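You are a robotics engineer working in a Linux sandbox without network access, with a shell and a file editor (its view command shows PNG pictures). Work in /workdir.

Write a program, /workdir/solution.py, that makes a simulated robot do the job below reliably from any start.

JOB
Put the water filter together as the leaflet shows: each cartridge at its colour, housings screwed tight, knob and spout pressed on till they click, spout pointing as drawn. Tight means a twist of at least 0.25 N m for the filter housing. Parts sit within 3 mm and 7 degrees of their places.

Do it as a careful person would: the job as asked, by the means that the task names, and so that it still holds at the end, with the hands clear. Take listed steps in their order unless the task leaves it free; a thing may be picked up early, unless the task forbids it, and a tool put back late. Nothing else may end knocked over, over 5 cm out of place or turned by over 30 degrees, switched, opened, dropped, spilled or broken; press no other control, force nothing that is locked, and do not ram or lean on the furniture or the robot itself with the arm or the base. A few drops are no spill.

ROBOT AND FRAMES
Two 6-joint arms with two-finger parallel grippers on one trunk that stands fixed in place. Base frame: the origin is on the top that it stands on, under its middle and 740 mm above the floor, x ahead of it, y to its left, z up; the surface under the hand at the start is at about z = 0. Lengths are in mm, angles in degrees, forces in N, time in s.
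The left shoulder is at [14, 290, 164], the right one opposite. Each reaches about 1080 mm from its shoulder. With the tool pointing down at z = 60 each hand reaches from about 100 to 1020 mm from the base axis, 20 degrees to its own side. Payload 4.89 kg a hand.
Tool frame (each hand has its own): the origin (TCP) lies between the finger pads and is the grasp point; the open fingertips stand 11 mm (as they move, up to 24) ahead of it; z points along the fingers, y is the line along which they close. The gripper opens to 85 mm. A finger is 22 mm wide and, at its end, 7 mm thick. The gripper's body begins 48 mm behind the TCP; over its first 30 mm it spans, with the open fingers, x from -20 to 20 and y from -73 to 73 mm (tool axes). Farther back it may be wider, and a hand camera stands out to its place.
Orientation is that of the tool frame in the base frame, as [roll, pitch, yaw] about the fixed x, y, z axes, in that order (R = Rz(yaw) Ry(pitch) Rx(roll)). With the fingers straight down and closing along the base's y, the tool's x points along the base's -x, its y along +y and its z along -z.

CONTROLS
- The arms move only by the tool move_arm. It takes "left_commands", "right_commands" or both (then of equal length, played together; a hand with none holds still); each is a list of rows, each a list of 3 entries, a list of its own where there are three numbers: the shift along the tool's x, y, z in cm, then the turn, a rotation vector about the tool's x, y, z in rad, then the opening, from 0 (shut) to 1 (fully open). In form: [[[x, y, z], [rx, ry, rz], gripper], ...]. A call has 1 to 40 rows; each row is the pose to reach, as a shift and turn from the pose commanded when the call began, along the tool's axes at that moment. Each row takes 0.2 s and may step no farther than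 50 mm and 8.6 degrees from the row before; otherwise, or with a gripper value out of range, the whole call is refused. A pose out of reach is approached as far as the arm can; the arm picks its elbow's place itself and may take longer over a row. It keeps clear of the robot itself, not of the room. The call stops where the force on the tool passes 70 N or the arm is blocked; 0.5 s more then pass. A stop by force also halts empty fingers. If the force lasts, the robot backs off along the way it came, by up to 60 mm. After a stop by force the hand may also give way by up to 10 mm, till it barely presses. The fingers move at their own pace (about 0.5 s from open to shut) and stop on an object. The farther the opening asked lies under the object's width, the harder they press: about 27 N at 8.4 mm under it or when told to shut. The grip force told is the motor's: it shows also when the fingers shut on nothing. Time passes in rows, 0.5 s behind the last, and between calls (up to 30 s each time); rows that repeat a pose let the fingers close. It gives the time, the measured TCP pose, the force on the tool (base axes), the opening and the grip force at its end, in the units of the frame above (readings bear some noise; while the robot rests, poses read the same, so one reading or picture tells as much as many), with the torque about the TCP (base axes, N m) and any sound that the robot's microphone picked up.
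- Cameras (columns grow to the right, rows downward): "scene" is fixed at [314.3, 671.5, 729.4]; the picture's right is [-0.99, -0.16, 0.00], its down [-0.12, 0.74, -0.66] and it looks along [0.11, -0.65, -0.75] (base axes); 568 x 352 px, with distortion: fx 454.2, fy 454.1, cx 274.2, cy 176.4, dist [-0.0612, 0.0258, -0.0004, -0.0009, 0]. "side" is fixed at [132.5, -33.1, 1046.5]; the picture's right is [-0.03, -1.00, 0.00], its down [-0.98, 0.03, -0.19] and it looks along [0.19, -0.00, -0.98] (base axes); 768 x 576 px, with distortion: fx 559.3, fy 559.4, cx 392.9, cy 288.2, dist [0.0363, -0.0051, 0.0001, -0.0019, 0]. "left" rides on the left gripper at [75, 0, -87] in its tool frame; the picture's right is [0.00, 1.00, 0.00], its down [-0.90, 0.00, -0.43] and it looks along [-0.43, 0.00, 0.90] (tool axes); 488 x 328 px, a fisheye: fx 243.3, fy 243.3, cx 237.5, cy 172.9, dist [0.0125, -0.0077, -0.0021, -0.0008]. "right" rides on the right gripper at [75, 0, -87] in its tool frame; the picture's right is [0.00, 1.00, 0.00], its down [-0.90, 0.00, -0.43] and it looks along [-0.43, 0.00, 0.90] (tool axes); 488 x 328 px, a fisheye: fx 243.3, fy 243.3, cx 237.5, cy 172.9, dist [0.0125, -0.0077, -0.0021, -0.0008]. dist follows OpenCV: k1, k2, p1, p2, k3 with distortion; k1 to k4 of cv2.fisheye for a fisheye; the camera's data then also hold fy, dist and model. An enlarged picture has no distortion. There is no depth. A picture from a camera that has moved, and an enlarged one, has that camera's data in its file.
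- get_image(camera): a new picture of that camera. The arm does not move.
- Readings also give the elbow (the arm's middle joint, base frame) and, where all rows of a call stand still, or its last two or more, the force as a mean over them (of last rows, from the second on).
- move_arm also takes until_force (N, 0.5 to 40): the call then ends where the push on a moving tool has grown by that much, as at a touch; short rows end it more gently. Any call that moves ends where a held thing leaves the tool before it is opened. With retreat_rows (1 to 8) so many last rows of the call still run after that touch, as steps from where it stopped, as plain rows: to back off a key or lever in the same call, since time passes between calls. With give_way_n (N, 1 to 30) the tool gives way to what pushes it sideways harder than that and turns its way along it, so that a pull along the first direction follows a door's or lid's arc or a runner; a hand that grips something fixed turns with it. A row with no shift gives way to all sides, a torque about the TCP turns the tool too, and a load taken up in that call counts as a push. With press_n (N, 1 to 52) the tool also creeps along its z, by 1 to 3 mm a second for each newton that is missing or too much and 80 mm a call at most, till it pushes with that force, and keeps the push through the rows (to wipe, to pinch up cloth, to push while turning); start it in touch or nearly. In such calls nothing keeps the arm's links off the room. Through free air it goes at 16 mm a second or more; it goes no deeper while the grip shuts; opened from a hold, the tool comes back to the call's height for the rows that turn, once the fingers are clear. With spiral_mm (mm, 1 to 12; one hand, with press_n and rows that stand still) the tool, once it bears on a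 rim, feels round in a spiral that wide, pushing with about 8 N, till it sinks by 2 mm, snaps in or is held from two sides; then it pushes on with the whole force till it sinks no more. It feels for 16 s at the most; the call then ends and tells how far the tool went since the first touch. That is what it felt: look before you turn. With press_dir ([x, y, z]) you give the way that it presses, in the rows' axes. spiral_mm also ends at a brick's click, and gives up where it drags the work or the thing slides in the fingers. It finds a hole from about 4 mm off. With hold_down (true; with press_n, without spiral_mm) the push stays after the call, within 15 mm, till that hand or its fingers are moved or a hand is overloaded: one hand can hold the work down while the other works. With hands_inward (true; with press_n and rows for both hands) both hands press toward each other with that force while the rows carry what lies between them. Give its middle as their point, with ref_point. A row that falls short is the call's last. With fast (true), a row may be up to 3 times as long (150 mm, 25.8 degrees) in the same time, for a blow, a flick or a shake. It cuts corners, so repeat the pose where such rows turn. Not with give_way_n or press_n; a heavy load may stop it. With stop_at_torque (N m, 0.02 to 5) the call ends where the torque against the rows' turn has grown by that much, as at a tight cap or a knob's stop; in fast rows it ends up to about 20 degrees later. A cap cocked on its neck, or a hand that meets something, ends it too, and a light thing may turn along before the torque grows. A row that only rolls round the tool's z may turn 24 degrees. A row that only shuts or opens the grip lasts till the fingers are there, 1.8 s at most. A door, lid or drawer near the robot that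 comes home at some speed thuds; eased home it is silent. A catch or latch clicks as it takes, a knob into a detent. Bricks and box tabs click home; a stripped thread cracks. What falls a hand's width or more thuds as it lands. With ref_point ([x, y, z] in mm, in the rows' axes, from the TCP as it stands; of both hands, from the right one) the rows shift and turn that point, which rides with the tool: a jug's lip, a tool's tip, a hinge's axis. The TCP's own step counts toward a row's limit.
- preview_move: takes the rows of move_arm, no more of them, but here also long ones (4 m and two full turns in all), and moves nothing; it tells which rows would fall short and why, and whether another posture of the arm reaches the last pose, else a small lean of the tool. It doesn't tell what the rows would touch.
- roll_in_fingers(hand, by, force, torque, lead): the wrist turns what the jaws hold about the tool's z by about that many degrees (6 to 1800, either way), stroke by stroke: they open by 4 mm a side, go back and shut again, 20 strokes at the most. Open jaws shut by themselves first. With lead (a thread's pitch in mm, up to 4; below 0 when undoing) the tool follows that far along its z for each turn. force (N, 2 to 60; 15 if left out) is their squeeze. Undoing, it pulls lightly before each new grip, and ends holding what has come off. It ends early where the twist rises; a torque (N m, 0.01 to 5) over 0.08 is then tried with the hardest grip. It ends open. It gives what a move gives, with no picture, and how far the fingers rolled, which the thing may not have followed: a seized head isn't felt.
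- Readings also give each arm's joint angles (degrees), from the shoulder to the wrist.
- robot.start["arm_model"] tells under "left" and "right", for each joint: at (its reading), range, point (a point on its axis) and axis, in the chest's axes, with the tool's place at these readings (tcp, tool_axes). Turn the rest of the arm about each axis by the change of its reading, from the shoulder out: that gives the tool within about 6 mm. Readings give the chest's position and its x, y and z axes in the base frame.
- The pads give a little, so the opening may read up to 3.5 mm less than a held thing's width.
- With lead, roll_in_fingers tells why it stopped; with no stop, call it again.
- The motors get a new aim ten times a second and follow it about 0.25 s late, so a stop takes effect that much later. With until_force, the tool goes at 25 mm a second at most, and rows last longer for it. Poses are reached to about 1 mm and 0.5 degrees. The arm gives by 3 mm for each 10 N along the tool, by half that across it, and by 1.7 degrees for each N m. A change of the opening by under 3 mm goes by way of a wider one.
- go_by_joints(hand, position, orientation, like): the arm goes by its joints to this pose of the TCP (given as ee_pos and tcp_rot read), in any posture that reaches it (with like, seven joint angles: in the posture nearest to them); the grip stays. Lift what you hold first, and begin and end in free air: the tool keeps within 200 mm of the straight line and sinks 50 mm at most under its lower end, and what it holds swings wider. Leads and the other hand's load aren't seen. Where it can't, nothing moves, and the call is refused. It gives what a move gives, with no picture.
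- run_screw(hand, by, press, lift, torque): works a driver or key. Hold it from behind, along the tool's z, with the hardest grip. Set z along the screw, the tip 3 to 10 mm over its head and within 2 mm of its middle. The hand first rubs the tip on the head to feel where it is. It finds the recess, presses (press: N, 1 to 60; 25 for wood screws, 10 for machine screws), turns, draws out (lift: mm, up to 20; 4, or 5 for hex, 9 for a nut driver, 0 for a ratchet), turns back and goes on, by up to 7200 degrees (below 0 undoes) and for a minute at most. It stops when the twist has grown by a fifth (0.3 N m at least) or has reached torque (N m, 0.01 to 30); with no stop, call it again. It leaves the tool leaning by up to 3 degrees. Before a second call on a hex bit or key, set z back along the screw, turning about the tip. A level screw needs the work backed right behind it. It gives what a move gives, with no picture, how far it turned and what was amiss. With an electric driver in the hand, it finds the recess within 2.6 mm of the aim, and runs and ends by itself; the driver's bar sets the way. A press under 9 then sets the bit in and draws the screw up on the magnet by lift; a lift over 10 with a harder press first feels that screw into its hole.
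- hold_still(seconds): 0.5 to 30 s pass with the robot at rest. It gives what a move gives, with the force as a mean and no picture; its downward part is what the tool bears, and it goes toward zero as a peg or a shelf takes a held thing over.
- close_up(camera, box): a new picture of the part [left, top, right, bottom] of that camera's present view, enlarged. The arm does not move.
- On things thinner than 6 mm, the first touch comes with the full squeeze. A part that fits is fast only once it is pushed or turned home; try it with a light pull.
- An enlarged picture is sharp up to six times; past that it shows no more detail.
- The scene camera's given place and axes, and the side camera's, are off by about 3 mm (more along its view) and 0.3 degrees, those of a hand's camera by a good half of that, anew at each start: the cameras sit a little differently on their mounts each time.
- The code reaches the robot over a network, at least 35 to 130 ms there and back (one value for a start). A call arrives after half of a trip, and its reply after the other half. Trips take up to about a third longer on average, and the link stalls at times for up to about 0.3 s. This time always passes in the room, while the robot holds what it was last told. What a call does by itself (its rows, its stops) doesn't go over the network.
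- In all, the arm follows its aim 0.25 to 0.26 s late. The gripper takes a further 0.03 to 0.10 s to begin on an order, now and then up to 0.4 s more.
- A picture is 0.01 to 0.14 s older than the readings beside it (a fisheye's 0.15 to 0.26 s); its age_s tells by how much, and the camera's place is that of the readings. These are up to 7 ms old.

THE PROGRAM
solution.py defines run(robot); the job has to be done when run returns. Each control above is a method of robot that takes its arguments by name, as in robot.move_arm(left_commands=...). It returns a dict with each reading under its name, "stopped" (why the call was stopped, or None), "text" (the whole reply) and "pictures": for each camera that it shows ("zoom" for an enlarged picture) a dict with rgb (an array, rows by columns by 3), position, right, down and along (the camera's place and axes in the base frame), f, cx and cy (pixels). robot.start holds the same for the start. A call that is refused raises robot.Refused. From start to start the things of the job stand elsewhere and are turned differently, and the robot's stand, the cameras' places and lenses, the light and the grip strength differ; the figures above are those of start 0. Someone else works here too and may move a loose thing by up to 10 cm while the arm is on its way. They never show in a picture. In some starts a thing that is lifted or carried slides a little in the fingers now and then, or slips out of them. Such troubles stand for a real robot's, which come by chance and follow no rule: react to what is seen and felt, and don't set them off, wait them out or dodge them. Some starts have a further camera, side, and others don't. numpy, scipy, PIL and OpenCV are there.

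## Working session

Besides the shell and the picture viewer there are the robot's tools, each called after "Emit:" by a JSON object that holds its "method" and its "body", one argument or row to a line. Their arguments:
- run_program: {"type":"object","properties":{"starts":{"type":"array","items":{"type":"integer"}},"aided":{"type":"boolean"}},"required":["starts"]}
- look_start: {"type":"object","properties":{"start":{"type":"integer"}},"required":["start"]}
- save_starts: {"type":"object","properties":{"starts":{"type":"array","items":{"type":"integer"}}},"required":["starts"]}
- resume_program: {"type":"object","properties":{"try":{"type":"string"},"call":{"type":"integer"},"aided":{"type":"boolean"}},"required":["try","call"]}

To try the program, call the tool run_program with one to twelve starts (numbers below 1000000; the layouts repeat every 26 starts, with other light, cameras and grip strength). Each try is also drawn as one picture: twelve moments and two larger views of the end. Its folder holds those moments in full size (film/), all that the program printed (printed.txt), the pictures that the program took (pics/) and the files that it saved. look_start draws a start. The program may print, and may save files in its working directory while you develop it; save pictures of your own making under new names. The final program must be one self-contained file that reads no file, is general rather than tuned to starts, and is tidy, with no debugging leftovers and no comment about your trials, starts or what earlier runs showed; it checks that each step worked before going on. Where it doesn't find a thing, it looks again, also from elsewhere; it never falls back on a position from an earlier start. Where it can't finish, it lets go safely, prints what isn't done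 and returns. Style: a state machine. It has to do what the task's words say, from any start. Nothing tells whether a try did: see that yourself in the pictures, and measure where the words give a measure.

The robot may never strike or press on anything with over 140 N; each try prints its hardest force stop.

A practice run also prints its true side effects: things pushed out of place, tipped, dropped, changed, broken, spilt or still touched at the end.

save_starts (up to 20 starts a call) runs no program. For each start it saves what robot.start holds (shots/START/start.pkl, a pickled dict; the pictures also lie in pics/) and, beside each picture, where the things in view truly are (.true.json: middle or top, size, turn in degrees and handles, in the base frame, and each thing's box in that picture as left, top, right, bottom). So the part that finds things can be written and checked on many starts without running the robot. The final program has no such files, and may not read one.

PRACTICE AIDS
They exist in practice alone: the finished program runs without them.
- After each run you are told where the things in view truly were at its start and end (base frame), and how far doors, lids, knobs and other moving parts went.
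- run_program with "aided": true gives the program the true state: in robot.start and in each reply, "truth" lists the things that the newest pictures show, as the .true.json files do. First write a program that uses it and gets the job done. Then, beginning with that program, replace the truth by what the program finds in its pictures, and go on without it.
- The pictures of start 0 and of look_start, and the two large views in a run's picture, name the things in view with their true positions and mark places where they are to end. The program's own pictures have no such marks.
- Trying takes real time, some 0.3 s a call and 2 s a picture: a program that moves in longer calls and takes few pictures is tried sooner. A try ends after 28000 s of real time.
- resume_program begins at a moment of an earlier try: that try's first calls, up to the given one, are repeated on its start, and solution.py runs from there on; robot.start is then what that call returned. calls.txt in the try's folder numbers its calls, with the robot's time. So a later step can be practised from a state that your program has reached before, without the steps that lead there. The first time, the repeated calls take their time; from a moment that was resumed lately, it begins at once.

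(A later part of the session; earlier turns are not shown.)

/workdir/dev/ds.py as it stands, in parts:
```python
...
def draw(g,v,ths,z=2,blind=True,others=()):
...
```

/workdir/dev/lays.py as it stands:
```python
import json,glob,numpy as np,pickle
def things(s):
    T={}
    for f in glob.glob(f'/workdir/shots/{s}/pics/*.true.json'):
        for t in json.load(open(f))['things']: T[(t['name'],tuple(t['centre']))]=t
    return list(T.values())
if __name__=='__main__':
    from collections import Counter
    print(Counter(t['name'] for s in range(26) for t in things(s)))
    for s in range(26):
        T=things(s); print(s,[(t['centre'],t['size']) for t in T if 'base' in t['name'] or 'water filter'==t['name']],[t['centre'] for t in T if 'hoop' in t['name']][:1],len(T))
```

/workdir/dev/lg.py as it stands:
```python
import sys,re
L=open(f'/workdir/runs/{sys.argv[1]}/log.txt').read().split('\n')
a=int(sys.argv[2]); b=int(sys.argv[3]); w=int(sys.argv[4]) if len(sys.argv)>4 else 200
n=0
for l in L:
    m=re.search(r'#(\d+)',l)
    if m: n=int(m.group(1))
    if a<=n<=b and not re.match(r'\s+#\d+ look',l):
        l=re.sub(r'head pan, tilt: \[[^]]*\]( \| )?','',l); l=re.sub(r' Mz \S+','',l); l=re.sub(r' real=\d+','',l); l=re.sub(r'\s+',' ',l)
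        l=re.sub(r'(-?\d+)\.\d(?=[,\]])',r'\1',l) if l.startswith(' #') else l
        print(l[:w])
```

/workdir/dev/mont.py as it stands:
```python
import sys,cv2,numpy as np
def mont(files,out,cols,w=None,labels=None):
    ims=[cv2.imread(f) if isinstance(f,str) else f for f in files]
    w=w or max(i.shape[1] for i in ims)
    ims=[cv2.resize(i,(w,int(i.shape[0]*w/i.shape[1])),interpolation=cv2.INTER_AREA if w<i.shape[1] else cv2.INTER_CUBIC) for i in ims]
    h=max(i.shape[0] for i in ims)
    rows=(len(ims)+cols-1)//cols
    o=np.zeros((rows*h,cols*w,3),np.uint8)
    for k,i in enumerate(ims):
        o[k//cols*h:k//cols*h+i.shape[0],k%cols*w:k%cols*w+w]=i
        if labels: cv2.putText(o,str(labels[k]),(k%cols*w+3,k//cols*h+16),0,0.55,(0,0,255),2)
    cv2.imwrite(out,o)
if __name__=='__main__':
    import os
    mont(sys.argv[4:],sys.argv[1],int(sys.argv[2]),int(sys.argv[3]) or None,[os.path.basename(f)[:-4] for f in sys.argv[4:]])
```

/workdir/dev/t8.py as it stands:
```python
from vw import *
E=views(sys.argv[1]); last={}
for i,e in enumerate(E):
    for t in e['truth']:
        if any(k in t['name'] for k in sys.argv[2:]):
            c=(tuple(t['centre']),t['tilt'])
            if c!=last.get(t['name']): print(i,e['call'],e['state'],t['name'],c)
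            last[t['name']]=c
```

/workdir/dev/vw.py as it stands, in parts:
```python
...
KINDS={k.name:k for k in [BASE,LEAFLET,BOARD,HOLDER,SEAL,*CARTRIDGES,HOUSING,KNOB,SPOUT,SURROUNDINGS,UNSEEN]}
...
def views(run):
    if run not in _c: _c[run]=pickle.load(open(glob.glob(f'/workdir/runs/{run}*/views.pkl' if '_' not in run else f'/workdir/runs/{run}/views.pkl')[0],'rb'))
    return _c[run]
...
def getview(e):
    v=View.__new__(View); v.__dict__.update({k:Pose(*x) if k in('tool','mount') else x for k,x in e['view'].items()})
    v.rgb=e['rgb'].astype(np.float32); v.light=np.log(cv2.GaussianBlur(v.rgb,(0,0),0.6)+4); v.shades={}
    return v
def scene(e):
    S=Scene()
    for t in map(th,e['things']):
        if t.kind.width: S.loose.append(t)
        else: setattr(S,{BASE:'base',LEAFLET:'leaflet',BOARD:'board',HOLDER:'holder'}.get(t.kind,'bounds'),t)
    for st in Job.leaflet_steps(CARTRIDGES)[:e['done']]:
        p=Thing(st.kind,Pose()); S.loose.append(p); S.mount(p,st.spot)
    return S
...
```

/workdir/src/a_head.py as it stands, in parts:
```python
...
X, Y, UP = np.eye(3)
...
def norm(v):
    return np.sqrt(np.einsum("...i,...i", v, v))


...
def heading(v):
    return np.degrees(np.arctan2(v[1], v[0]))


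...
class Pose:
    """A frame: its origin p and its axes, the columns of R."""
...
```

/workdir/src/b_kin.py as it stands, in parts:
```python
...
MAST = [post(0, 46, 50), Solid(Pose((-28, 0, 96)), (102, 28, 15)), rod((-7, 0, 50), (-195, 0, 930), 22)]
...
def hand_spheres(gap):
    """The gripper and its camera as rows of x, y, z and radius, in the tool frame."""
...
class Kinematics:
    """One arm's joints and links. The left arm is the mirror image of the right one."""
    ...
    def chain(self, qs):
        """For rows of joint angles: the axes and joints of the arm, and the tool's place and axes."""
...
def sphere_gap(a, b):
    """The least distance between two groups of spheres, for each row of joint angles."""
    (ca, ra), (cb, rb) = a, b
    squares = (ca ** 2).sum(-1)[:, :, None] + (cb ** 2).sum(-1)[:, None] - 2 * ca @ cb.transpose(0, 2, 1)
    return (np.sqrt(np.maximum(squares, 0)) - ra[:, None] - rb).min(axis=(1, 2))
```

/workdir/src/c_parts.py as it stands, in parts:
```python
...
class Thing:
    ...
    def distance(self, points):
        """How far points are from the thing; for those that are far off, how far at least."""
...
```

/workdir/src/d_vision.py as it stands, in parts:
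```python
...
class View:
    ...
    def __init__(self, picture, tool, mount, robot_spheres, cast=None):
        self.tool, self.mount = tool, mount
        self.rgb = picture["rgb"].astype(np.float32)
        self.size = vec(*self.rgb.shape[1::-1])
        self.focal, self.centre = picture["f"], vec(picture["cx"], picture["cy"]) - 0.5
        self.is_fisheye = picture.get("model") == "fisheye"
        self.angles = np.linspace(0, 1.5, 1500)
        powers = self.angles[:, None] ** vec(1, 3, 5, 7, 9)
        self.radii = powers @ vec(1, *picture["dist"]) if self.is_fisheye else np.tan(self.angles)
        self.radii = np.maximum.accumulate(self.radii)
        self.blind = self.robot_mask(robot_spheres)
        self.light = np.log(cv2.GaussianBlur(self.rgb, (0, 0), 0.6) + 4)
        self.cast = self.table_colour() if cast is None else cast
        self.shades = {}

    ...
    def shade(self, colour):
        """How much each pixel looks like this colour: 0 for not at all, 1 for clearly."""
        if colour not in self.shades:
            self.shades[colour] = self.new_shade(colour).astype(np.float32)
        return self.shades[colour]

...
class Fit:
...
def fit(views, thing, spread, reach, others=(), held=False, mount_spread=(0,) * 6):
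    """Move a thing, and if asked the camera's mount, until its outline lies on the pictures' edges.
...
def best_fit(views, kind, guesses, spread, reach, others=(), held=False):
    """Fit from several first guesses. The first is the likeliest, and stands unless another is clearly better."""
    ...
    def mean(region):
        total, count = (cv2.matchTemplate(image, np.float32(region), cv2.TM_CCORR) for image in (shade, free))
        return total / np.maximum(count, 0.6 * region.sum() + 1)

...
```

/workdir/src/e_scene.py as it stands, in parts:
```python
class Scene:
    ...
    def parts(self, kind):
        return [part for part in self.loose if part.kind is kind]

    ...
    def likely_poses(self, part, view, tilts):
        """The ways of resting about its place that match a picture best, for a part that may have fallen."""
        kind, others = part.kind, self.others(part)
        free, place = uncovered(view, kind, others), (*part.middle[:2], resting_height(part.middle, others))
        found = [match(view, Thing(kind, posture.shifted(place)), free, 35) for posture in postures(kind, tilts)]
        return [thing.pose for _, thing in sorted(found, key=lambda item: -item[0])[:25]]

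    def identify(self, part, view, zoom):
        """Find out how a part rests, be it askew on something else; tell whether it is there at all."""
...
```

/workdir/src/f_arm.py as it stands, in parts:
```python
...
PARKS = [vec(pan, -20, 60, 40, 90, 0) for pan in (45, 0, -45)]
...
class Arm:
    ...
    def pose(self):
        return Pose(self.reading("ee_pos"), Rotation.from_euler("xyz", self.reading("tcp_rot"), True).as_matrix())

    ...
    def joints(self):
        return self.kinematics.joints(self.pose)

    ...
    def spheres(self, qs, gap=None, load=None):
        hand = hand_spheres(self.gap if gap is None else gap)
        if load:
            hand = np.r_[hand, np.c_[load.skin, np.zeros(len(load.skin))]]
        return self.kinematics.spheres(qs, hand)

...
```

View /tmp/m.png

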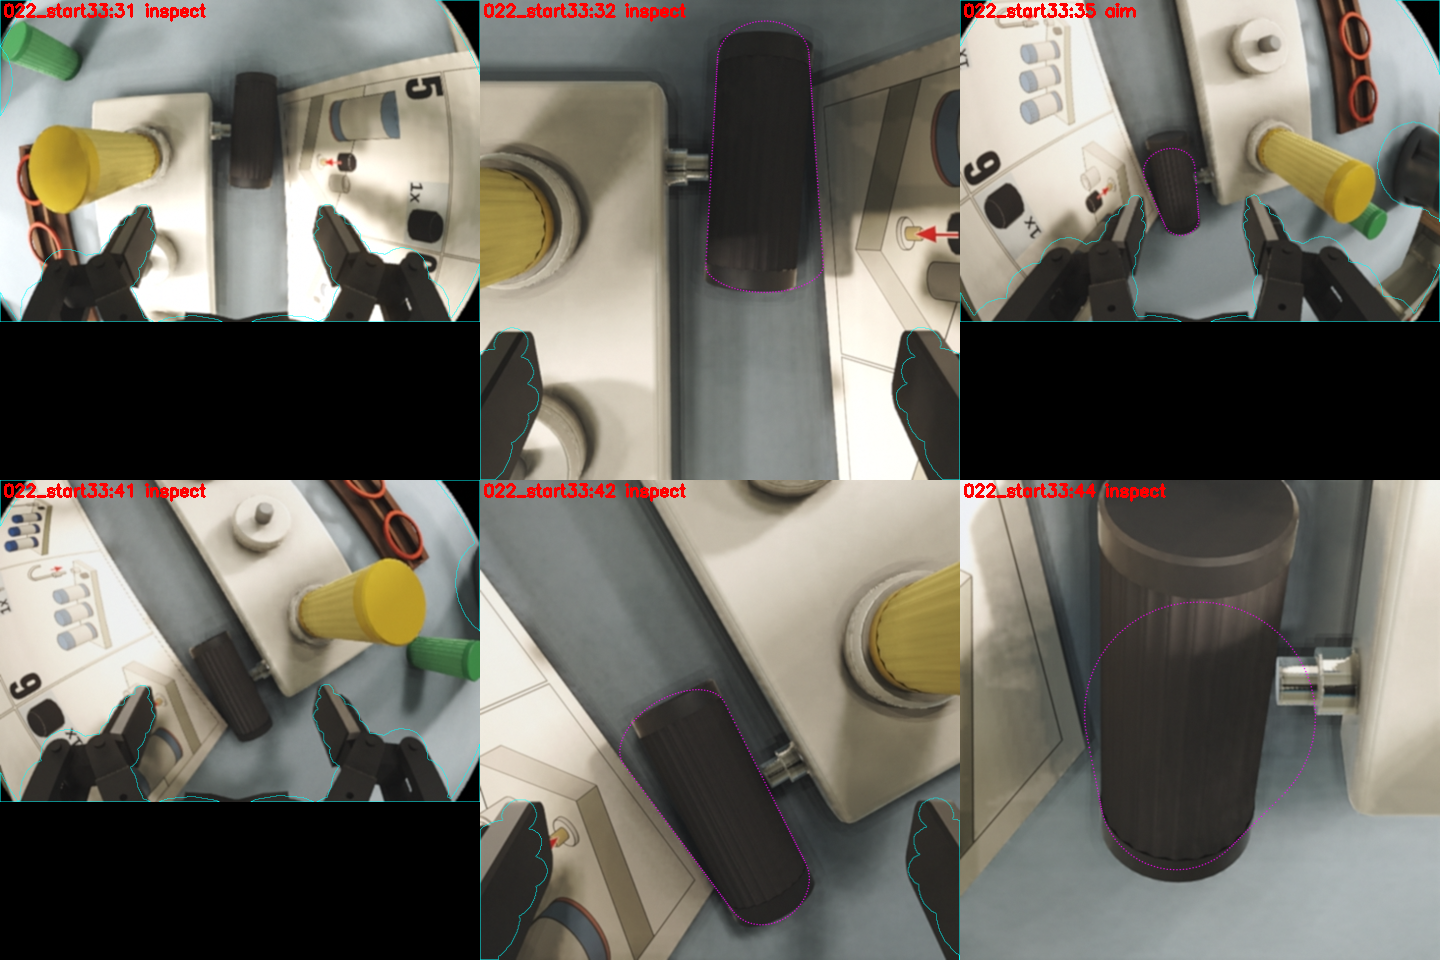

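```bash
cd /workdir/dev; cat ds.py | head -60; cat > t9.py <<'E'
from vw import *
run=sys.argv[1]; ims=[]
for i in map(int,sys.argv[2:]):
    e=views(run)[i]; v=getview(e); z=getview(views(run)[i+1]); S=scene(e)
    name=views(run)[i+1]['fits'][0][0]; kind=KINDS[name]
    part=min(S.parts(kind),key=lambda p:norm(p.middle-v.pose(170*UP)))
    others=S.others(part); print(name, part.middle, part.pose.tilt, [ (t['centre'],t['tilt'],t.get('yaw')) for t in e['truth'] if 'carbon' in t['name']])
    g=S.likely_poses(part,v,kind.tilts)
    for p in g[:4]:
        f=fit([z],Thing(kind,p),(4,4,0,0,0,5),5,others); print(Thing(kind,p).middle,round(p.tilt),round(heading(p.axis)),'->',Thing(kind,f.pose).middle,round(heading(f.pose.axis)),round(f.support,2),round(f.evidence))
    f=best_fit([z],kind,g+[part.pose],(4,4,0,0,0,5),5,others); print('best',f.support,f.evidence)
    ims.append(draw(G,z,[Thing(kind,f.pose)])); s=z.shade(kind.colour); ims.append(np.dstack([np.clip(s*120,0,255).astype(np.uint8)]*3))
mont(ims,'/tmp/m.png',4,380,['']*len(ims))
E
python3 t9.py 022_start33 31 41
```

```text
import pickle,glob,sys,re,numpy as np,cv2,json
sys.path.insert(0,'/workdir/dev')
from mont import mont
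from lays import things
np.set_printoptions(precision=2,suppress=True,linewidth=180)
def load_src(g):
    for f in sorted(glob.glob('/workdir/src/*.py')): exec(compile(open(f).read(),f,'exec'),g)
def logs(pat='01[23]'):
    for f in sorted(glob.glob(f'/workdir/runs/{pat}_start*/log.pkl')):
        yield int(re.search(r'start(\d+)',f).group(1)),pickle.load(open(f,'rb'))['log']
def basexy(s):
    T=things(s%26); b=[t['centre'] for t in T if 'base' in t['name']]
    if b: return np.array([b[0][0]-8.5,b[0][1],0])
    h=max([t['centre'] for t in T if 'tall plate' in t['name']]); return np.array([h[0]-93-8.5,h[1]+610,0])
def mkview(g,e,cast=None,mount=None):
    d=e['reply']; S=[]
    for k in('left','right'):
        K=g['Kinematics'](k,(60,420 if k=='left' else -420))
        T=g['Pose'](d[k+'_ee_pos'],g['Rotation'].from_euler('xyz',d[k+'_tcp_rot'],degrees=True).as_matrix())
        if k==e['side']:
            p=e['pic']; T=g['Pose'](p['position'],g['Rotation'].from_matrix(np.array([p['right'],p['down'],p['along']]).T).as_matrix())@g['CAMERA'].inverse()
        for c,r in K.spheres(K.joints(T),g['hand_spheres'](d[k+'_finger_gap'])).values(): S.append(np.c_[c[0],r])
    return g['View'](e['pic'],g['tool_of'](e['pic']),mount or g['CAMERA'],np.concatenate(S),cast)
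def draw(g,v,ths,z=2,blind=True,others=()):
    im=cv2.resize(v.rgb.astype(np.uint8)[...,::-1],None,fx=z,fy=z,interpolation=cv2.INTER_CUBIC)
    if blind:
        cs,_=cv2.findContours(cv2.resize(v.blind,None,fx=z,fy=z,interpolation=cv2.INTER_NEAREST),cv2.RETR_LIST,cv2.CHAIN_APPROX_NONE); cv2.drawContours(im,cs,-1,(255,255,0),1)
    for t in ths:
        if t.kind.colour is None:
            for so in t.kind.solids: cv2.polylines(im,[np.round((v.silhouette(so,t.pose)+.5)*z-.5).astype(np.int32)],True,(255,0,255),1)
        for col,P,px,n in g['visible_outline'](v,t.kind,v.pose.inverse()@t.pose,others,3):
            for u in px: cv2.circle(im,tuple(np.round(((u+.5)*z-.5)*16).astype(int)),12,(255,0,255),-1,cv2.LINE_AA,4)
    return im
def truth_things(g,s):
    K={'sediment cartridge':g['CARTRIDGES'][0],'carbon cartridge':g['CARTRIDGES'][1],'mineral cartridge':g['CARTRIDGES'][2],'filter housing':g['HOUSING'],'filter tap knob':g['KNOB'],'filter seal':g['SEAL']}
    Thing,upright,Pose=g['Thing'],g['upright'],g['Pose']; out=[Thing(g['BASE'],upright(basexy(s)+[.5,0,0],-90))]; T=things(s%26)
    for t in T:
        c=np.array(t['centre'])
        if t['name'] in K: out.append(Thing(K[t['name']],upright([c[0],c[1],t['foot_top_z'][0]])))
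        if t['name']=='water filter leaflet': out.append(Thing(g['LEAFLET'],upright(c*[1,1,0],t['yaw'])@Pose((0,-96,0))))
        if t['name']=='filter spout':
            P=upright([c[0],c[1],20],t['yaw'])@Pose((-28.3,0,0)); out+=[Thing(g['SPOUT'],P),Thing(g['HOLDER'],upright(P.p*[1,1,0],t['yaw']-25))]
    S=[t for t in T if t['name']=='filter seal']
    out.append(Thing(g['BOARD'],upright(np.mean([t['centre'] for t in S],0)*[1,1,0],S[0]['yaw'])))
    return out
black cartridge [477.63 291.47  45.  ] 0.0 [([492.0, 320.0, 18.0], 90, -3.0)]
[497.74 320.57  17.55] 90 90 -> [496.99 319.69  17.55] 95 0.36 22
[500.18 323.04  17.55] 90 105 -> [500.41 322.23  17.55] 106 0.08 -18
[479.69 299.79  45.  ] 0 0 -> [481.18 300.19  45.  ] 0 0.03 -9
[486.44 313.21  17.55] 90 120 -> [486.94 313.58  17.55] 120 0.03 -22
best 0.36494644521542685 22.35976
black cartridge [476.18 291.61  45.  ] 0.0 [([492.0, 320.0, 18.0], 90, -3.0)]
[473.2  319.37  17.55] 90 90 -> [473.88 320.81  17.55] 88 0.01 -10
[475.76 285.33  45.  ] 0 0 -> [476.84 285.96  45.  ] 0 0.04 -10
[474.28 324.67  17.55] 90 75 -> [471.43 323.58  17.55] 76 0.02 -15
[484.89 321.38  17.55] 90 60 -> [485.5  322.25  17.55] 64 0.11 -6
best 0.013206340049518935 -10.002071
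```

View /tmp/m.png

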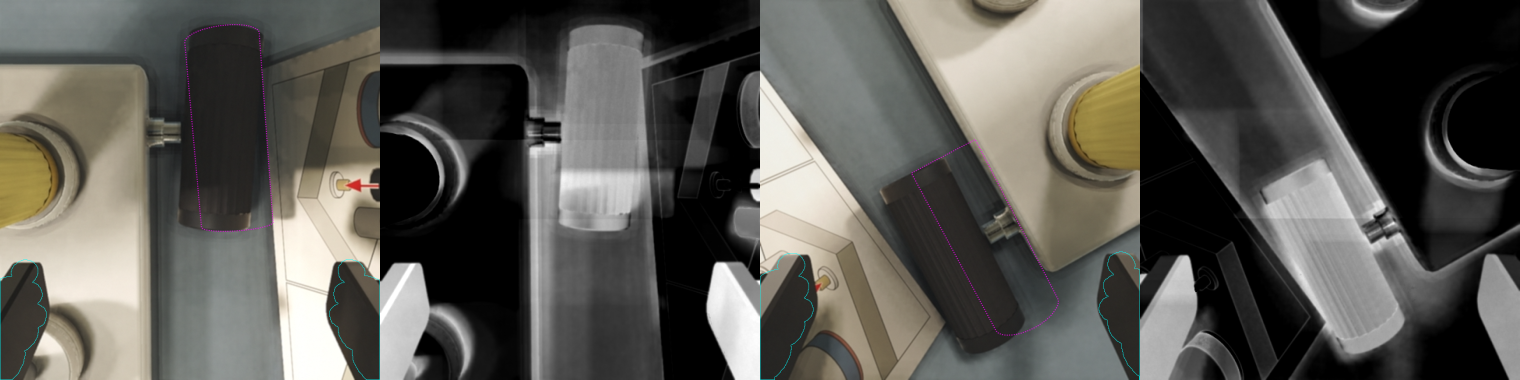

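```bash
cd /workdir; grep -n 'DROP' runs/022_start50/log.txt; python3 dev/lg.py 022_start50 270 345 230 | grep -v preview | grep -v scene | head -60
```

```text
48:DROP yellow cartridge at [398.3 482.9  50. ] row 0 of 8
143:DROP black cartridge at [363.  209.8  79.4] row 11 of 11
269:DROP green cartridge at [199.1 443.9  50.5] row 0 of 21
 #270 l1 [153, 533, 77] [-158, 43, 133] F [-0, 0, 0] gap 53.9 stops so far: 1
 #271 l10 {'until_force': 4} [153, 533, 29] [-159, 43, 133] F [0, -0, 2] gap 53.9 stops so far: 1 | stopped in row 10 (left hand): touch
!!! grasp Setback the fingers met something on their way to the green cartridge
RECOVER [10 green cartridge sb4] t=412 #271
 #273 l5 [152, 532, 89] [-159, 43, 133] F [-0, -0, -0] gap 53.9 stops so far: 1
SURVEY [10 green cartridge sb4] t=413 #273
 #275 l18 [387, 240, 429] [-180, -15, -179] F [-0, 0, -0] gap 53.9 stops so far: 1
 #278 l11 [113, 180, 622] [-180, -0, 135] F [-0, 0, -0] gap 53.9 stops so far: 1
 #280 r10 [384, -140, 429] [179, -15, 179] F [1, -1, -0] gap 85.4 stops so far: 1
CHOOSE [10 green cartridge sb4] t=423 #281
 #283 r10 [109, -179, 621] [179, 0, -135] F [-0, -0, -0] gap 85.4 stops so far: 1
 #291 l22 [153, 532, 87] [-159, 43, 133] F [-0, 0, -1] gap 53.9 stops so far: 1
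 grasp left UPRIGHT slant 47 cost 211 [152.7 533.6 28.5]
AIM [10 green cartridge sb4] t=437 #291
 fit v58 green cartridge sup 0.91 ev 62 at [191.3 457.3 17.5] moved [-0.2 -0.1 0. ] turned 0.1 err [-0.6 -0.3 -0.5] tilt 90.0/90 (1)
GRASP [10 green cartridge sb4] t=437 #293
 #294 l1 [153, 532, 76] [-159, 43, 133] F [0, -0, -0] gap 53.9 stops so far: 1
 #295 l10 {'until_force': 4} [152, 533, 29] [-159, 42, 133] F [0, 0, 0] gap 53.9 stops so far: 1 | stopped in row 10 (left hand): touch
!!! grasp Setback the fingers met something on their way to the green cartridge
RECOVER [10 green cartridge sb5] t=441 #295
 #297 l5 [152, 533, 90] [-159, 42, 133] F [-0, -0, 0] gap 53.9 stops so far: 1
SURVEY [10 green cartridge sb5] t=443 #297
 #299 l18 [385, 241, 430] [179, -14, -179] F [-0, -0, 0] gap 53.9 stops so far: 1
 #302 l11 [111, 181, 621] [180, 0, 135] F [-0, -0, -0] gap 53.9 stops so far: 1
 #304 r10 [384, -140, 430] [180, -15, 179] F [0, 0, 0] gap 85.4 stops so far: 1
CHOOSE [10 green cartridge sb5] t=453 #305
 #307 r10 [110, -180, 622] [-179, 0, -135] F [-0, -0, 0] gap 85.4 stops so far: 1
 #315 l22 [152, 534, 88] [-159, 43, 133] F [0, -0, 0] gap 53.9 stops so far: 1
 grasp left UPRIGHT slant 47 cost 242 [152.4 533.4 28.5]
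AIM [10 green cartridge sb5] t=466 #315
 fit v61 green cartridge sup 0.89 ev 62 at [191.6 457.1 17.5] moved [ 0.3 -0.3 0. ] turned 0.1 err [-0.2 -0.6 -0.5] tilt 90.0/90 (1)
GRASP [10 green cartridge sb5] t=466 #317
 #318 l1 [153, 532, 76] [-159, 43, 133] F [0, 0, -0] gap 53.9 stops so far: 1
 #319 l10 {'until_force': 4} [152, 533, 29] [-159, 43, 133] F [0, 0, 1] gap 53.9 stops so far: 1 | stopped in row 10 (left hand): touch
!!! grasp Setback the fingers met something on their way to the green cartridge
RECOVER [10 green cartridge sb6] t=470 #319
 #321 l5 [152, 532, 89] [-159, 43, 133] F [-0, -0, 0] gap 53.9 stops so far: 1
SURVEY [10 green cartridge sb6] t=472 #321
 #323 l18 [386, 240, 429] [180, -15, -179] F [-0, -0, -0] gap 53.9 stops so far: 1
 #326 l11 [111, 180, 621] [-179, 0, 135] F [-0, -0, 0] gap 53.9 stops so far: 1
 #328 r10 [384, -142, 429] [-179, -15, 179] F [-0, 0, 0] gap 85.4 stops so far: 1
CHOOSE [10 green cartridge sb6] t=482 #329
 #331 r10 [112, -180, 621] [-179, 0, -135] F [-0, -0, 0] gap 85.4 stops so far: 1
 #339 l22 [152, 534, 88] [-159, 43, 133] F [0, 0, 0] gap 53.9 stops so far: 1
 grasp left UPRIGHT slant 47 cost 272 [152.8 533.2 28.5]
AIM [10 green cartridge sb6] t=495 #339
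 fit v64 green cartridge sup 0.92 ev 63 at [191.7 457.1 17.5] moved [ 0.1 -0. 0. ] turned 0.1 err [-0.1 -0.6 -0.5] tilt 90.0/90 (1)
GRASP [10 green cartridge sb6] t=495 #341
 #342 l1 [152, 532, 77] [-159, 43, 133] F [0, -0, -1] gap 53.9 stops so far: 1
 #343 l10 {'until_force': 4} [153, 533, 29] [-159, 43, 133] F [-0, 0, 1] gap 53.9 stops so far: 1 | stopped in row 10 (left hand): touch
!!! grasp Setback the fingers met something on their way to the green cartridge
RECOVER [10 green cartridge sb7] t=500 #343
 #345 l5 [153, 533, 90] [-159, 42, 133] F [-0, -0, -0] gap 53.9 stops so far: 1
SURVEY [10 green cartridge sb7] t=502 #345
```

```bash
cd /workdir; grep -n -B8 -A6 '!!! inspect' runs/022_start50/log.txt | cut -c1-300; grep -l 'blocked' runs/0{17,19,2*}*/log.txt 2>/dev/null
```

```text
277-   #214 look 48
278-   #216 l11  [111.8, 178.3, 621.4] [179.9, 0.0, 135.0] F [0.3, -0.2, 0.1] Mz 0.05 gap 53.9 
279-   #218 r10  [385.0, -141.2, 429.2] [179.9, -15.2, 179.8] F [-0.3, -0.1, -0.1] Mz 0.01 gap 44.5 
280-   #219 look 49
281-     scene base [355. 180.  -0.]; leaflet [513. 237.   0.]; seal boar [215. 270.   0.]; spout hol [518. -87.   0.]; seal [217. 271.  17.]; seal [223. 344.  17.]; seal [205. 195.  17.]; housing [ 368. -146.    0.]; housing [297. -48.   0.]; housing [119. -84.   0.]; spout [520. -86.  20.]; knob [
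282-CHOOSE [10 green cartridge sb1] t=340 real=732 #219
283-INSPECT [10 green cartridge sb1] t=340 real=732 #219
284-   #221 r21  [205.3, 475.5, 89.3] [-179.8, -19.5, 150.3] F [0.4, -0.8, -0.3] Mz -0.01 gap 85.4 stops so far: 1 | stopped in row 21 (right hand): the arm was blocked (arm near the robot's body); the commanded pose is now the measured one
285:!!! inspect Setback the right arm did not get to its goal: stopped in row 21 (right hand): the arm was blocked (arm near the robot's body); the commanded pose is now the measured one
286-RECOVER [10 green cartridge sb2] t=349 real=742 #221
287-   #223 r5  [205.5, 475.0, 150.4] [-179.9, -19.6, 150.4] F [0.1, 0.3, 1.5] Mz -0.02 gap 85.4 stops so far: 1
288-SURVEY [10 green cartridge sb2] t=351 real=744 #223
289-   #225 r23  [112.5, -180.1, 621.3] [179.8, 0.0, -134.8] F [-0.2, 0.1, -0.4] Mz 0.0 gap 85.4 stops so far: 1
290-   #227 l11  [384.9, 239.9, 430.0] [-180.0, -14.9, 180.0] F [0.0, 1.0, 0.3] Mz -0.01 gap 53.9 stops so far: 1
291-   #228 look 50
runs/020_start18/log.txt
runs/021_start24/log.txt
runs/022_start28/log.txt
runs/022_start50/log.txt
```

```bash
cd /workdir; grep -h 'blocked' runs/0{20,21,22}*/log.txt | grep '#' | cut -c1-260; grep -B3 'blocked' runs/022_start28/log.txt | cut -c1-200 | head; cat runs/022_start50/printed.txt | tail -3; ls runs/022_start50 runs/022_start50/film; sed -n 215,223p runs/022_start50/calls.txt | cut -c1-200
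```

```text
   #143 r24 {'until_force': 3} [155.6, -129.8, 41.1] [179.1, -60.6, 139.5] F [0.0, -0.2, -0.7] Mz -0.01 gap 53.8 the right wrist leant on something, up to 76 N | hardest press of base, trunk or arm so far: 73 N | stops so far: 1 | stopped in row 21 (right hand
   #152 l17  [244.8, 650.9, 157.4] [167.9, 12.3, -2.8] F [0.1, -0.5, -0.2] Mz -0.04 gap 85.5 the left upper arm leant on something, up to 82 N | hardest press of base, trunk or arm so far: 81 N | stops so far: 1 | stopped in row 8 (left hand): the arm was bloc
   #190 l10 {'until_force': 4} [209.1, 608.2, 106.0] [-179.8, -0.5, 178.6] F [0.3, -1.1, 0.0] Mz 0.02 gap 54.5 the left upper arm leant on something, up to 85 N | hardest press of base, trunk or arm so far: 85 N | stops so far: 2 | stopped in row 8 (left hand)
   #208 l10 {'until_force': 4} [208.6, 607.1, 94.9] [179.8, -0.5, -166.4] F [0.1, 0.2, 1.3] Mz 0.01 gap 54.5 the left upper arm leant on something, up to 83 N | hardest press of base, trunk or arm so far: 85 N | stops so far: 3 | stopped in row 10 (left hand):
   #227 l10 {'until_force': 4} [211.1, 608.1, 118.7] [-179.8, 0.5, 13.7] F [0.3, -0.3, 1.2] Mz -0.03 gap 54.5 the left upper arm leant on something, up to 82 N | hardest press of base, trunk or arm so far: 85 N | stops so far: 4 | stopped in row 5 (left hand):
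   #85 l30 {'until_force': 3} [412.3, 445.4, 93.0] [-179.0, 60.0, -119.1] F [0.5, 0.2, -0.5] Mz 0.0 gap 35.1 the left forearm leant on something, up to 77 N | hardest press of base, trunk or arm so far: 76 N | stops so far: 1 | stopped in row 26 (left hand): t
   #221 r21  [205.3, 475.5, 89.3] [-179.8, -19.5, 150.3] F [0.4, -0.8, -0.3] Mz -0.01 gap 85.4 stops so far: 1 | stopped in row 21 (right hand): the arm was blocked (arm near the robot's body); the commanded pose is now the measured one
CARRY [8 yellow cartridge sb1] t=122 real=285 #82
   #84 l21  [419.2, 442.2, 138.7] [-179.6, 59.9, -119.6] F [0.5, -0.4, -0.6] Mz 0.0 gap 35.1 
SET_DOWN [8 yellow cartridge sb1] t=128 real=296 #84
   #85 l30 {'until_force': 3} [412.3, 445.4, 93.0] [-179.0, 60.0, -119.1] F [0.5, 0.2, -0.5] Mz 0.0 gap 35.1 the left forearm leant on something, up to 77 N | hardest press of base, trunk or arm so fa
grasp: the fingers met something on their way to the green cartridge
Not done: the green cartridge at (50, 0) on the base.
t 679.1 real 1297 calls 489
runs/022_start50:
calls.txt
film
film.png
log.txt
pics
printed.txt
solution.py
views.pkl

runs/022_start50/film:
00_0s.png
01_35s.png
02_61s.png
03_97s.png
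04_126s.png
05_160s.png
06_201s.png
07_254s.png
08_319s.png
09_447s.png
10_558s.png
11_679s.png
215 334.8 s preview_move
216 337.6 s move_arm
217 337.7 s preview_move
218 340.3 s move_arm
219 340.4 s get_image
220 344.1 s preview_move
221 348.9 s move_arm
222 349.0 s preview_move
223 350.6 s move_arm
```

```bash
cd /workdir; grep -A8 '^SET_DOWN .8 yellow' runs/022_start28/log.txt | cut -c1-420; grep 'scene' runs/022_start28/log.txt | sed -n 2p; ls runs/022_start28/film; cd dev; cat > t10.py <<'E'
from vw import *
def show(side,p,rpy,gap,S=None):
    K=Kinematics(side,(60,420 if side=='left' else -420)); T=Pose(p,Rotation.from_euler('xyz',rpy,True).as_matrix()); q=K.joints(T); print('q',q)
    L=K.spheres(q,hand_spheres(gap)); print([j[0] for j in K.chain(q)[2]])
    for n,(c,r) in L.items():
        print(n,'table %.0f'%(c[0,:,2]-r).min(), {t.kind.name[:8]+str(i):int((t.distance(c[0])-r).min()) for i,t in enumerate(S.things) if (t.distance(c[0])-r).min()<60} if S else '')
    print('hand-forearm',sphere_gap(L['hand'],L['forearm']))
    return L
if __name__=='__main__':
    V=views('022_start28'); e=[e for e in V if e['call']<85][-1]
    show('left',[412.3,445.4,93],[-179,60,-119.1],35,scene(e))
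    V=views('022_start50'); e=V[49]
    L=show('right',[205.3,475.5,89.3],[-179.8,-19.5,150.3],85,scene(e))
    K=Kinematics('left',(60,420)); O=K.spheres(PARKS[0],hand_spheres(54))
    for n in L: print(n,{m:int(sphere_gap(L[n],O[m])[0]) for m in O}, [int((s.distance(L[n][0][0])-L[n][1]).min()) for s in MAST])
    for p,r,g in (([171,-159.1,125.5],[-179.9,59.7,-179.8],73.7),([169.7, -160.1, 165.0],[180.0, 59.7, -179.8],53.3),([159.6, -119.2, 143.7],[179.6, 60.1, 179.5],73.2),([160.5, -159.2, 124.7],[180,60.1,-179.7],73.5),([400,-100,100],[180,0,180],85)):
        show('right',p,r,g)
E
python3 t10.py
```

```text
SET_DOWN [8 yellow cartridge sb1] t=128 real=296 #84
   #85 l30 {'until_force': 3} [412.3, 445.4, 93.0] [-179.0, 60.0, -119.1] F [0.5, 0.2, -0.5] Mz 0.0 gap 35.1 the left forearm leant on something, up to 77 N | hardest press of base, trunk or arm so far: 76 N | stops so far: 1 | stopped in row 26 (left hand): the arm was blocked (forearm on something outside); the commanded pose is now the measured one
   #86 l1  [412.3, 445.3, 93.0] [-179.0, 60.0, -119.1] F [0.6, -0.5, 0.1] Mz -0.01 gap 53.9 hardest press of base, trunk or arm so far: 76 N | stops so far: 1
   #87 l5  [412.7, 445.4, 153.6] [-179.1, 60.0, -119.1] F [-0.2, -0.6, -0.4] Mz -0.02 gap 53.9 hardest press of base, trunk or arm so far: 76 N | stops so far: 1
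CHOOSE [8 yellow cartridge sb1.5] t=137 real=312 #87
INSPECT [8 yellow cartridge sb1.5] t=137 real=312 #87
   #89 l19  [391.0, 453.1, 121.1] [-180.0, -20.1, -0.1] F [-1.0, 0.3, 0.2] Mz 0.01 gap 84.9 hardest press of base, trunk or arm so far: 76 N | stops so far: 1
   #90 look 22
   #91 look 23
     scene base [404. 129.   0.]; leaflet [543. 153.   0.]; seal boar [234. 144.   0.]; spout hol [ 528. -201.    0.]; seal [235. 146.  17.]; seal [274. 208.  17.]; seal [200.  79.  17.]; green car [298. 373.   0.]; housing [ 377. -147.    0.]; housing [ 368. -248.   -0.]; housing [ 250. -110.   -0.]; spout [ 528. -200.   20.]; black car [585. 422.   0.]; knob [308. -11.   0.]; yellow ca LYING [407. 407.  18.]
00_0s.png
01_37s.png
02_58s.png
03_79s.png
04_101s.png
05_134s.png
06_158s.png
07_199s.png
08_236s.png
09_299s.png
10_355s.png
11_432s.png
q [  4.9   25.89 155.1  217.56 141.5   47.11]
[array([ 60., 420., 164.]), array([244.9 , 404.15, 546.34]), array([238.13, 404.73, 154.4 ])]
shoulder table -76 {}
upper arm table 112 {}
heel table 76 {}
forearm table 112 {'green ca8': 36}
wrist table 106 {'base1': 39}
hand table 46 {'base1': 30, 'green ca8': 22, 'yellow c15': 38}
hand-forearm [24.86]
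q [67.12 64.15 31.07 97.42 70.62 97.16]
[array([  60., -420.,  164.]), array([208.71, -67.61, 349.29]), array([360.49, 292.05, 313.58])]
shoulder table -76 {}
upper arm table 112 {'surround0': 56}
heel table 76 {}
forearm table 272 {}
wrist table 250 {}
hand table 76 {}
hand-forearm [57.59]
shoulder {'shoulder': 547, 'upper arm': 570, 'heel': 534, 'forearm': 858, 'wrist': 781, 'hand': 634} [279, 274, 280]
upper arm {'shoulder': 271, 'upper arm': 281, 'heel': 250, 'forearm': 467, 'wrist': 424, 'hand': 242} [200, 152, 61]
heel {'shoulder': 526, 'upper arm': 549, 'heel': 513, 'forearm': 836, 'wrist': 754, 'hand': 608} [255, 254, 258]
forearm {'shoulder': 184, 'upper arm': 267, 'heel': 235, 'forearm': 382, 'wrist': 449, 'hand': 271} [302, 231, 210]
wrist {'shoulder': 129, 'upper arm': 205, 'heel': 179, 'forearm': 325, 'wrist': 475, 'hand': 290} [404, 358, 378]
hand {'shoulder': 42, 'upper arm': 175, 'heel': 139, 'forearm': 349, 'wrist': 565, 'hand': 392} [397, 387, 425]
q [ 81.83   0.62 158.09 172.52 148.7   73.89]
[array([  60., -420.,  164.]), array([  60.65, -415.46,  588.98]), array([  80.89, -274.58,  223.72])]
shoulder table -76 
upper arm table 112 
heel table 76 
forearm table 182 
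wrist table 179 
hand table 80 
hand-forearm [22.41]
q [ 82.08 -11.54 155.46 157.5  148.73  74.21]
[array([  60., -420.,  164.]), array([  48.28, -504.24,  580.4 ]), array([  80.09, -275.57,  263.6 ])]
shoulder table -76 
upper arm table 112 
heel table 76 
forearm table 222 
wrist table 219 
hand table 119 
hand-forearm [22.4]
q [ 85.39  -0.79 150.46 157.55 149.79  81.13]
[array([  60., -420.,  164.]), array([  59.53, -425.87,  588.96]), array([  75.42, -228.55,  250.61])]
shoulder table -76 
upper arm table 112 
heel table 76 
forearm table 209 
wrist table 207 
hand table 97 
hand-forearm [22.07]
q [ 84.42  -0.4  157.53 167.22 149.58  78.34]
[array([  60., -420.,  164.]), array([  59.71, -422.94,  588.99]), array([  74.52, -271.3 ,  227.81])]
shoulder table -76 
upper arm table 112 
heel table 76 
forearm table 186 
wrist table 184 
hand table 78 
hand-forearm [22.13]
q [ 26.59   5.57 123.11 128.68  90.    26.59]
[array([  60., -420.,  164.]), array([  96.89, -401.54,  586.99]), array([ 370.54, -264.59,  342.  ])]
shoulder table -76 
upper arm table 112 
heel table 76 
forearm table 300 
wrist table 273 
hand table 89 
hand-forearm [48.7]
```

View /workdir/runs/022_start28/film/05_134s.png

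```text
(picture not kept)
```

```bash
cd /workdir; python3 dev/t8.py 022_start28 mineral | head; grep -B6 -A1 'leant' runs/020_start18/log.txt | cut -c1-330 | head -12;  grep -h 'scene' runs/020_start18/log.txt | sed -n 3p
```

```text
0 5 survey mineral cartridge ((293.0, 376.0, 45.0), 0)
22 90 inspect mineral cartridge ((294.0, 376.0, 45.0), 0)
48 209 survey mineral cartridge ((216.0, 204.0, 29.0), 74)
55 243 inspect mineral cartridge ((384.0, 411.0, 45.0), 0)
59 256 align mineral cartridge ((403.0, 82.0, 119.0), 0)
60 258 align mineral cartridge ((406.0, 81.0, 123.0), 0)
61 263 check mineral cartridge ((406.0, 80.0, 92.0), 0)
ALIGN [8 housing sb8] t=206 real=356 #139
   #140 look 33
     fit v33 housing HELD sup 0.23 ev 40 at [365.8 202.4  75.4] moved [-6.9  1.3  9.7] turned 1.9 err [12.9  0.8 -0.1] tilt 2.0/172  (1)
!!! align Setback the housing is not to be made out in the fingers
FINISH [8 housing sb9] t=206 real=365 #140
   #142 r23  [154.2, -131.1, 96.5] [180.0, -61.2, 138.6] F [-0.6, 0.2, -0.6] Mz 0.0 gap 53.8 
   #143 r24 {'until_force': 3} [155.6, -129.8, 41.1] [179.1, -60.6, 139.5] F [0.0, -0.2, -0.7] Mz -0.01 gap 53.8 the right wrist leant on something, up to 76 N | hardest press of base, trunk or arm so far: 73 N | stops so far: 1 | stopped in row 21 (right hand): the arm was blocked (hand on something outside); the commanded pose
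   #144 r1  [155.7, -129.8, 41.1] [179.1, -60.6, 139.5] F [-0.2, 1.0, -0.1] Mz -0.01 gap 71.9 the right wrist leant on something, up to 8 N | hardest press of base, trunk or arm so far: 73 N | stops so far: 1
   #145 r5  [155.3, -129.9, 101.4] [179.2, -60.6, 139.4] F [0.2, 0.0, -0.7] Mz 0.0 gap 71.9 the right wrist leant on something, up to 5 N | hardest press of base, trunk or arm so far: 73 N | stops so far: 1
   #147 r17  [113.0, -180.6, 620.6] [179.7, 0.0, -135.1] F [0.0, 0.2, 0.6] Mz -0.01 gap 71.9 hardest press of base, trunk or arm so far: 73 N | stops so far: 1
     scene base [354.  80.   0.]; leaflet [517.  20.   0.]; seal boar [226.  88.   0.]; spout hol [ 433. -242.    0.]; housing [ 312. -181.    0.]; housing [ 333. -278.   -0.]; housing LYING [ 77. -53.  27.]
```

```bash
cd /workdir/dev; cat ed.py; cat > t11.py <<'E'
# identify() on all inspect views, against the truth
from vw import *
import time, os
from multiprocessing import Pool
KEY={'yellow':'sediment','black':'carbon','green':'mineral'}
def cases(pats):
    for pat in pats:
      for d in sorted(glob.glob(f'/workdir/runs/{pat}_start*/views.pkl')):
        run=d.split('/')[-2]; V=views(run); seen=set()
        for i,e in enumerate(V[:-1]):
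            z=V[i+1]
            if e['state']=='inspect' and e['view']['is_fisheye'] and z['fits'] and V[i-1]['state']!='inspect':
                name=z['fits'][0][0]; key=KEY.get(name.split()[0],name)
                tr=[t for t in e['truth'] if t['name'].replace('cartridge','').strip().endswith(key)]
                aim=getview(e).pose
                if not tr: continue
                t=min(tr,key=lambda t:norm(np.cross(t['centre']-aim.p,aim.axis)))
                k=(name,tuple(np.round(np.array(t['centre'])/6)),tuple((aim.p/30).round()))
                if k in seen: continue
                seen.add(k); yield run,i,name,t
def one(c):
    run,i,name,t=c; V=views(run); e=V[i]; v=getview(e); z=getview(V[i+1]); S=scene(e); S.upset=True; kind=KINDS[name]
    part=min(S.parts(kind),key=lambda p:norm(np.cross(p.middle-v.pose.p,v.pose.axis))); d0=norm(part.middle-t['centre'])
    t0=time.time(); ok=S.identify(part,v,z)
    tl=lambda a:min(a,180-a)
    return run,i,name,ok,d0,norm(part.middle-t['centre']),tl(part.pose.tilt),tl(t['tilt']),time.time()-t0,draw(G,z,[part],z=1,blind=False)
if __name__=='__main__':
    C=list(cases(sys.argv[1].split(','))); C=[c for c in C if len(sys.argv)<3 or sys.argv[2] in c[2]]
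    with Pool(2) as p: R=p.map(one,C,1)
    bad=[r for r in R if not r[3] or r[5]>(5 if r[2]!='spout' else 35) or abs(r[6]-r[7])>7]
    for r in bad: print(*r[:4],'guess off %.0f err %.1f tilt %.0f/%.0f %.0fs'%r[4:9])
    print(len(R),'cases',len(bad),'bad; mean time %.1f'%np.mean([r[8] for r in R]))
    if bad: mont([r[9] for r in bad[:24]],'/tmp/m.png',6,250,[f'{r[0][:3]}_{r[0][9:]}:{r[1]}' for r in bad[:24]])
E
export OMP_NUM_THREADS=1; time python3 t11.py 021,022
```

```text
import glob
def _f(k): return glob.glob(f'/workdir/src/{k}_*.py')[0] if len(k)==1 else k
def sub(k,a,b,n=1):
    f=_f(k); s=open(f).read(); assert s.count(a)==n,(f,a,s.count(a)); open(f,'w').write(s.replace(a,b))
def span(k,a,b,new):
    """replace from a up to (not including) b"""
    f=_f(k); s=open(f).read(); assert s.count(a)==1,(f,a,s.count(a)); i=s.index(a); j=s.index(b,i+1) if b else len(s); open(f,'w').write(s[:i]+new+s[j:])
021_start17 27 housing True guess off 1 err 12.9 tilt 15/0 5s
021_start19 32 knob False guess off 1851 err 1850.6 tilt 0/90 1s
021_start19 36 knob False guess off 1623 err 1623.5 tilt 0/90 1s
021_start19 41 knob False guess off 1770 err 1770.1 tilt 0/90 1s
021_start19 57 knob False guess off 1592 err 1591.7 tilt 0/90 1s
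021_start22 59 spout False guess off 147 err 147.3 tilt 90/56 19s
021_start22 64 spout False guess off 496 err 495.6 tilt 90/57 19s
021_start22 69 spout True guess off 243 err 215.3 tilt 79/57 20s
021_start22 78 spout False guess off 503 err 503.1 tilt 90/57 19s
021_start22 83 spout False guess off 490 err 489.7 tilt 90/57 20s
021_start23 50 spout True guess off 208 err 207.2 tilt 70/87 20s
021_start23 69 spout False guess off 236 err 235.8 tilt 90/87 22s
021_start23 74 spout False guess off 153 err 153.3 tilt 90/87 22s
021_start23 79 spout True guess off 243 err 279.4 tilt 71/87 20s
021_start23 88 spout False guess off 528 err 527.9 tilt 90/87 20s
021_start25 17 knob False guess off 4 err 4.4 tilt 0/0 1s
021_start25 50 knob False guess off 355 err 355.0 tilt 0/0 1s
021_start25 54 knob False guess off 176 err 176.2 tilt 0/0 1s
021_start26 36 black cartridge True guess off 29 err 11.9 tilt 90/90 3s
021_start26 48 black cartridge True guess off 41 err 9.3 tilt 90/90 2s
022_start31 38 housing True guess off 2 err 8.6 tilt 11/0 7s
022_start33 31 black cartridge True guess off 42 err 19.6 tilt 56/90 3s
022_start33 41 black cartridge True guess off 42 err 21.7 tilt 58/90 3s
022_start33 67 black cartridge False guess off 71 err 70.7 tilt 0/90 3s
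142 cases 24 bad; mean time 4.5
real	5m30.020s
user	9m39.715s
sys	0m3.849s
```

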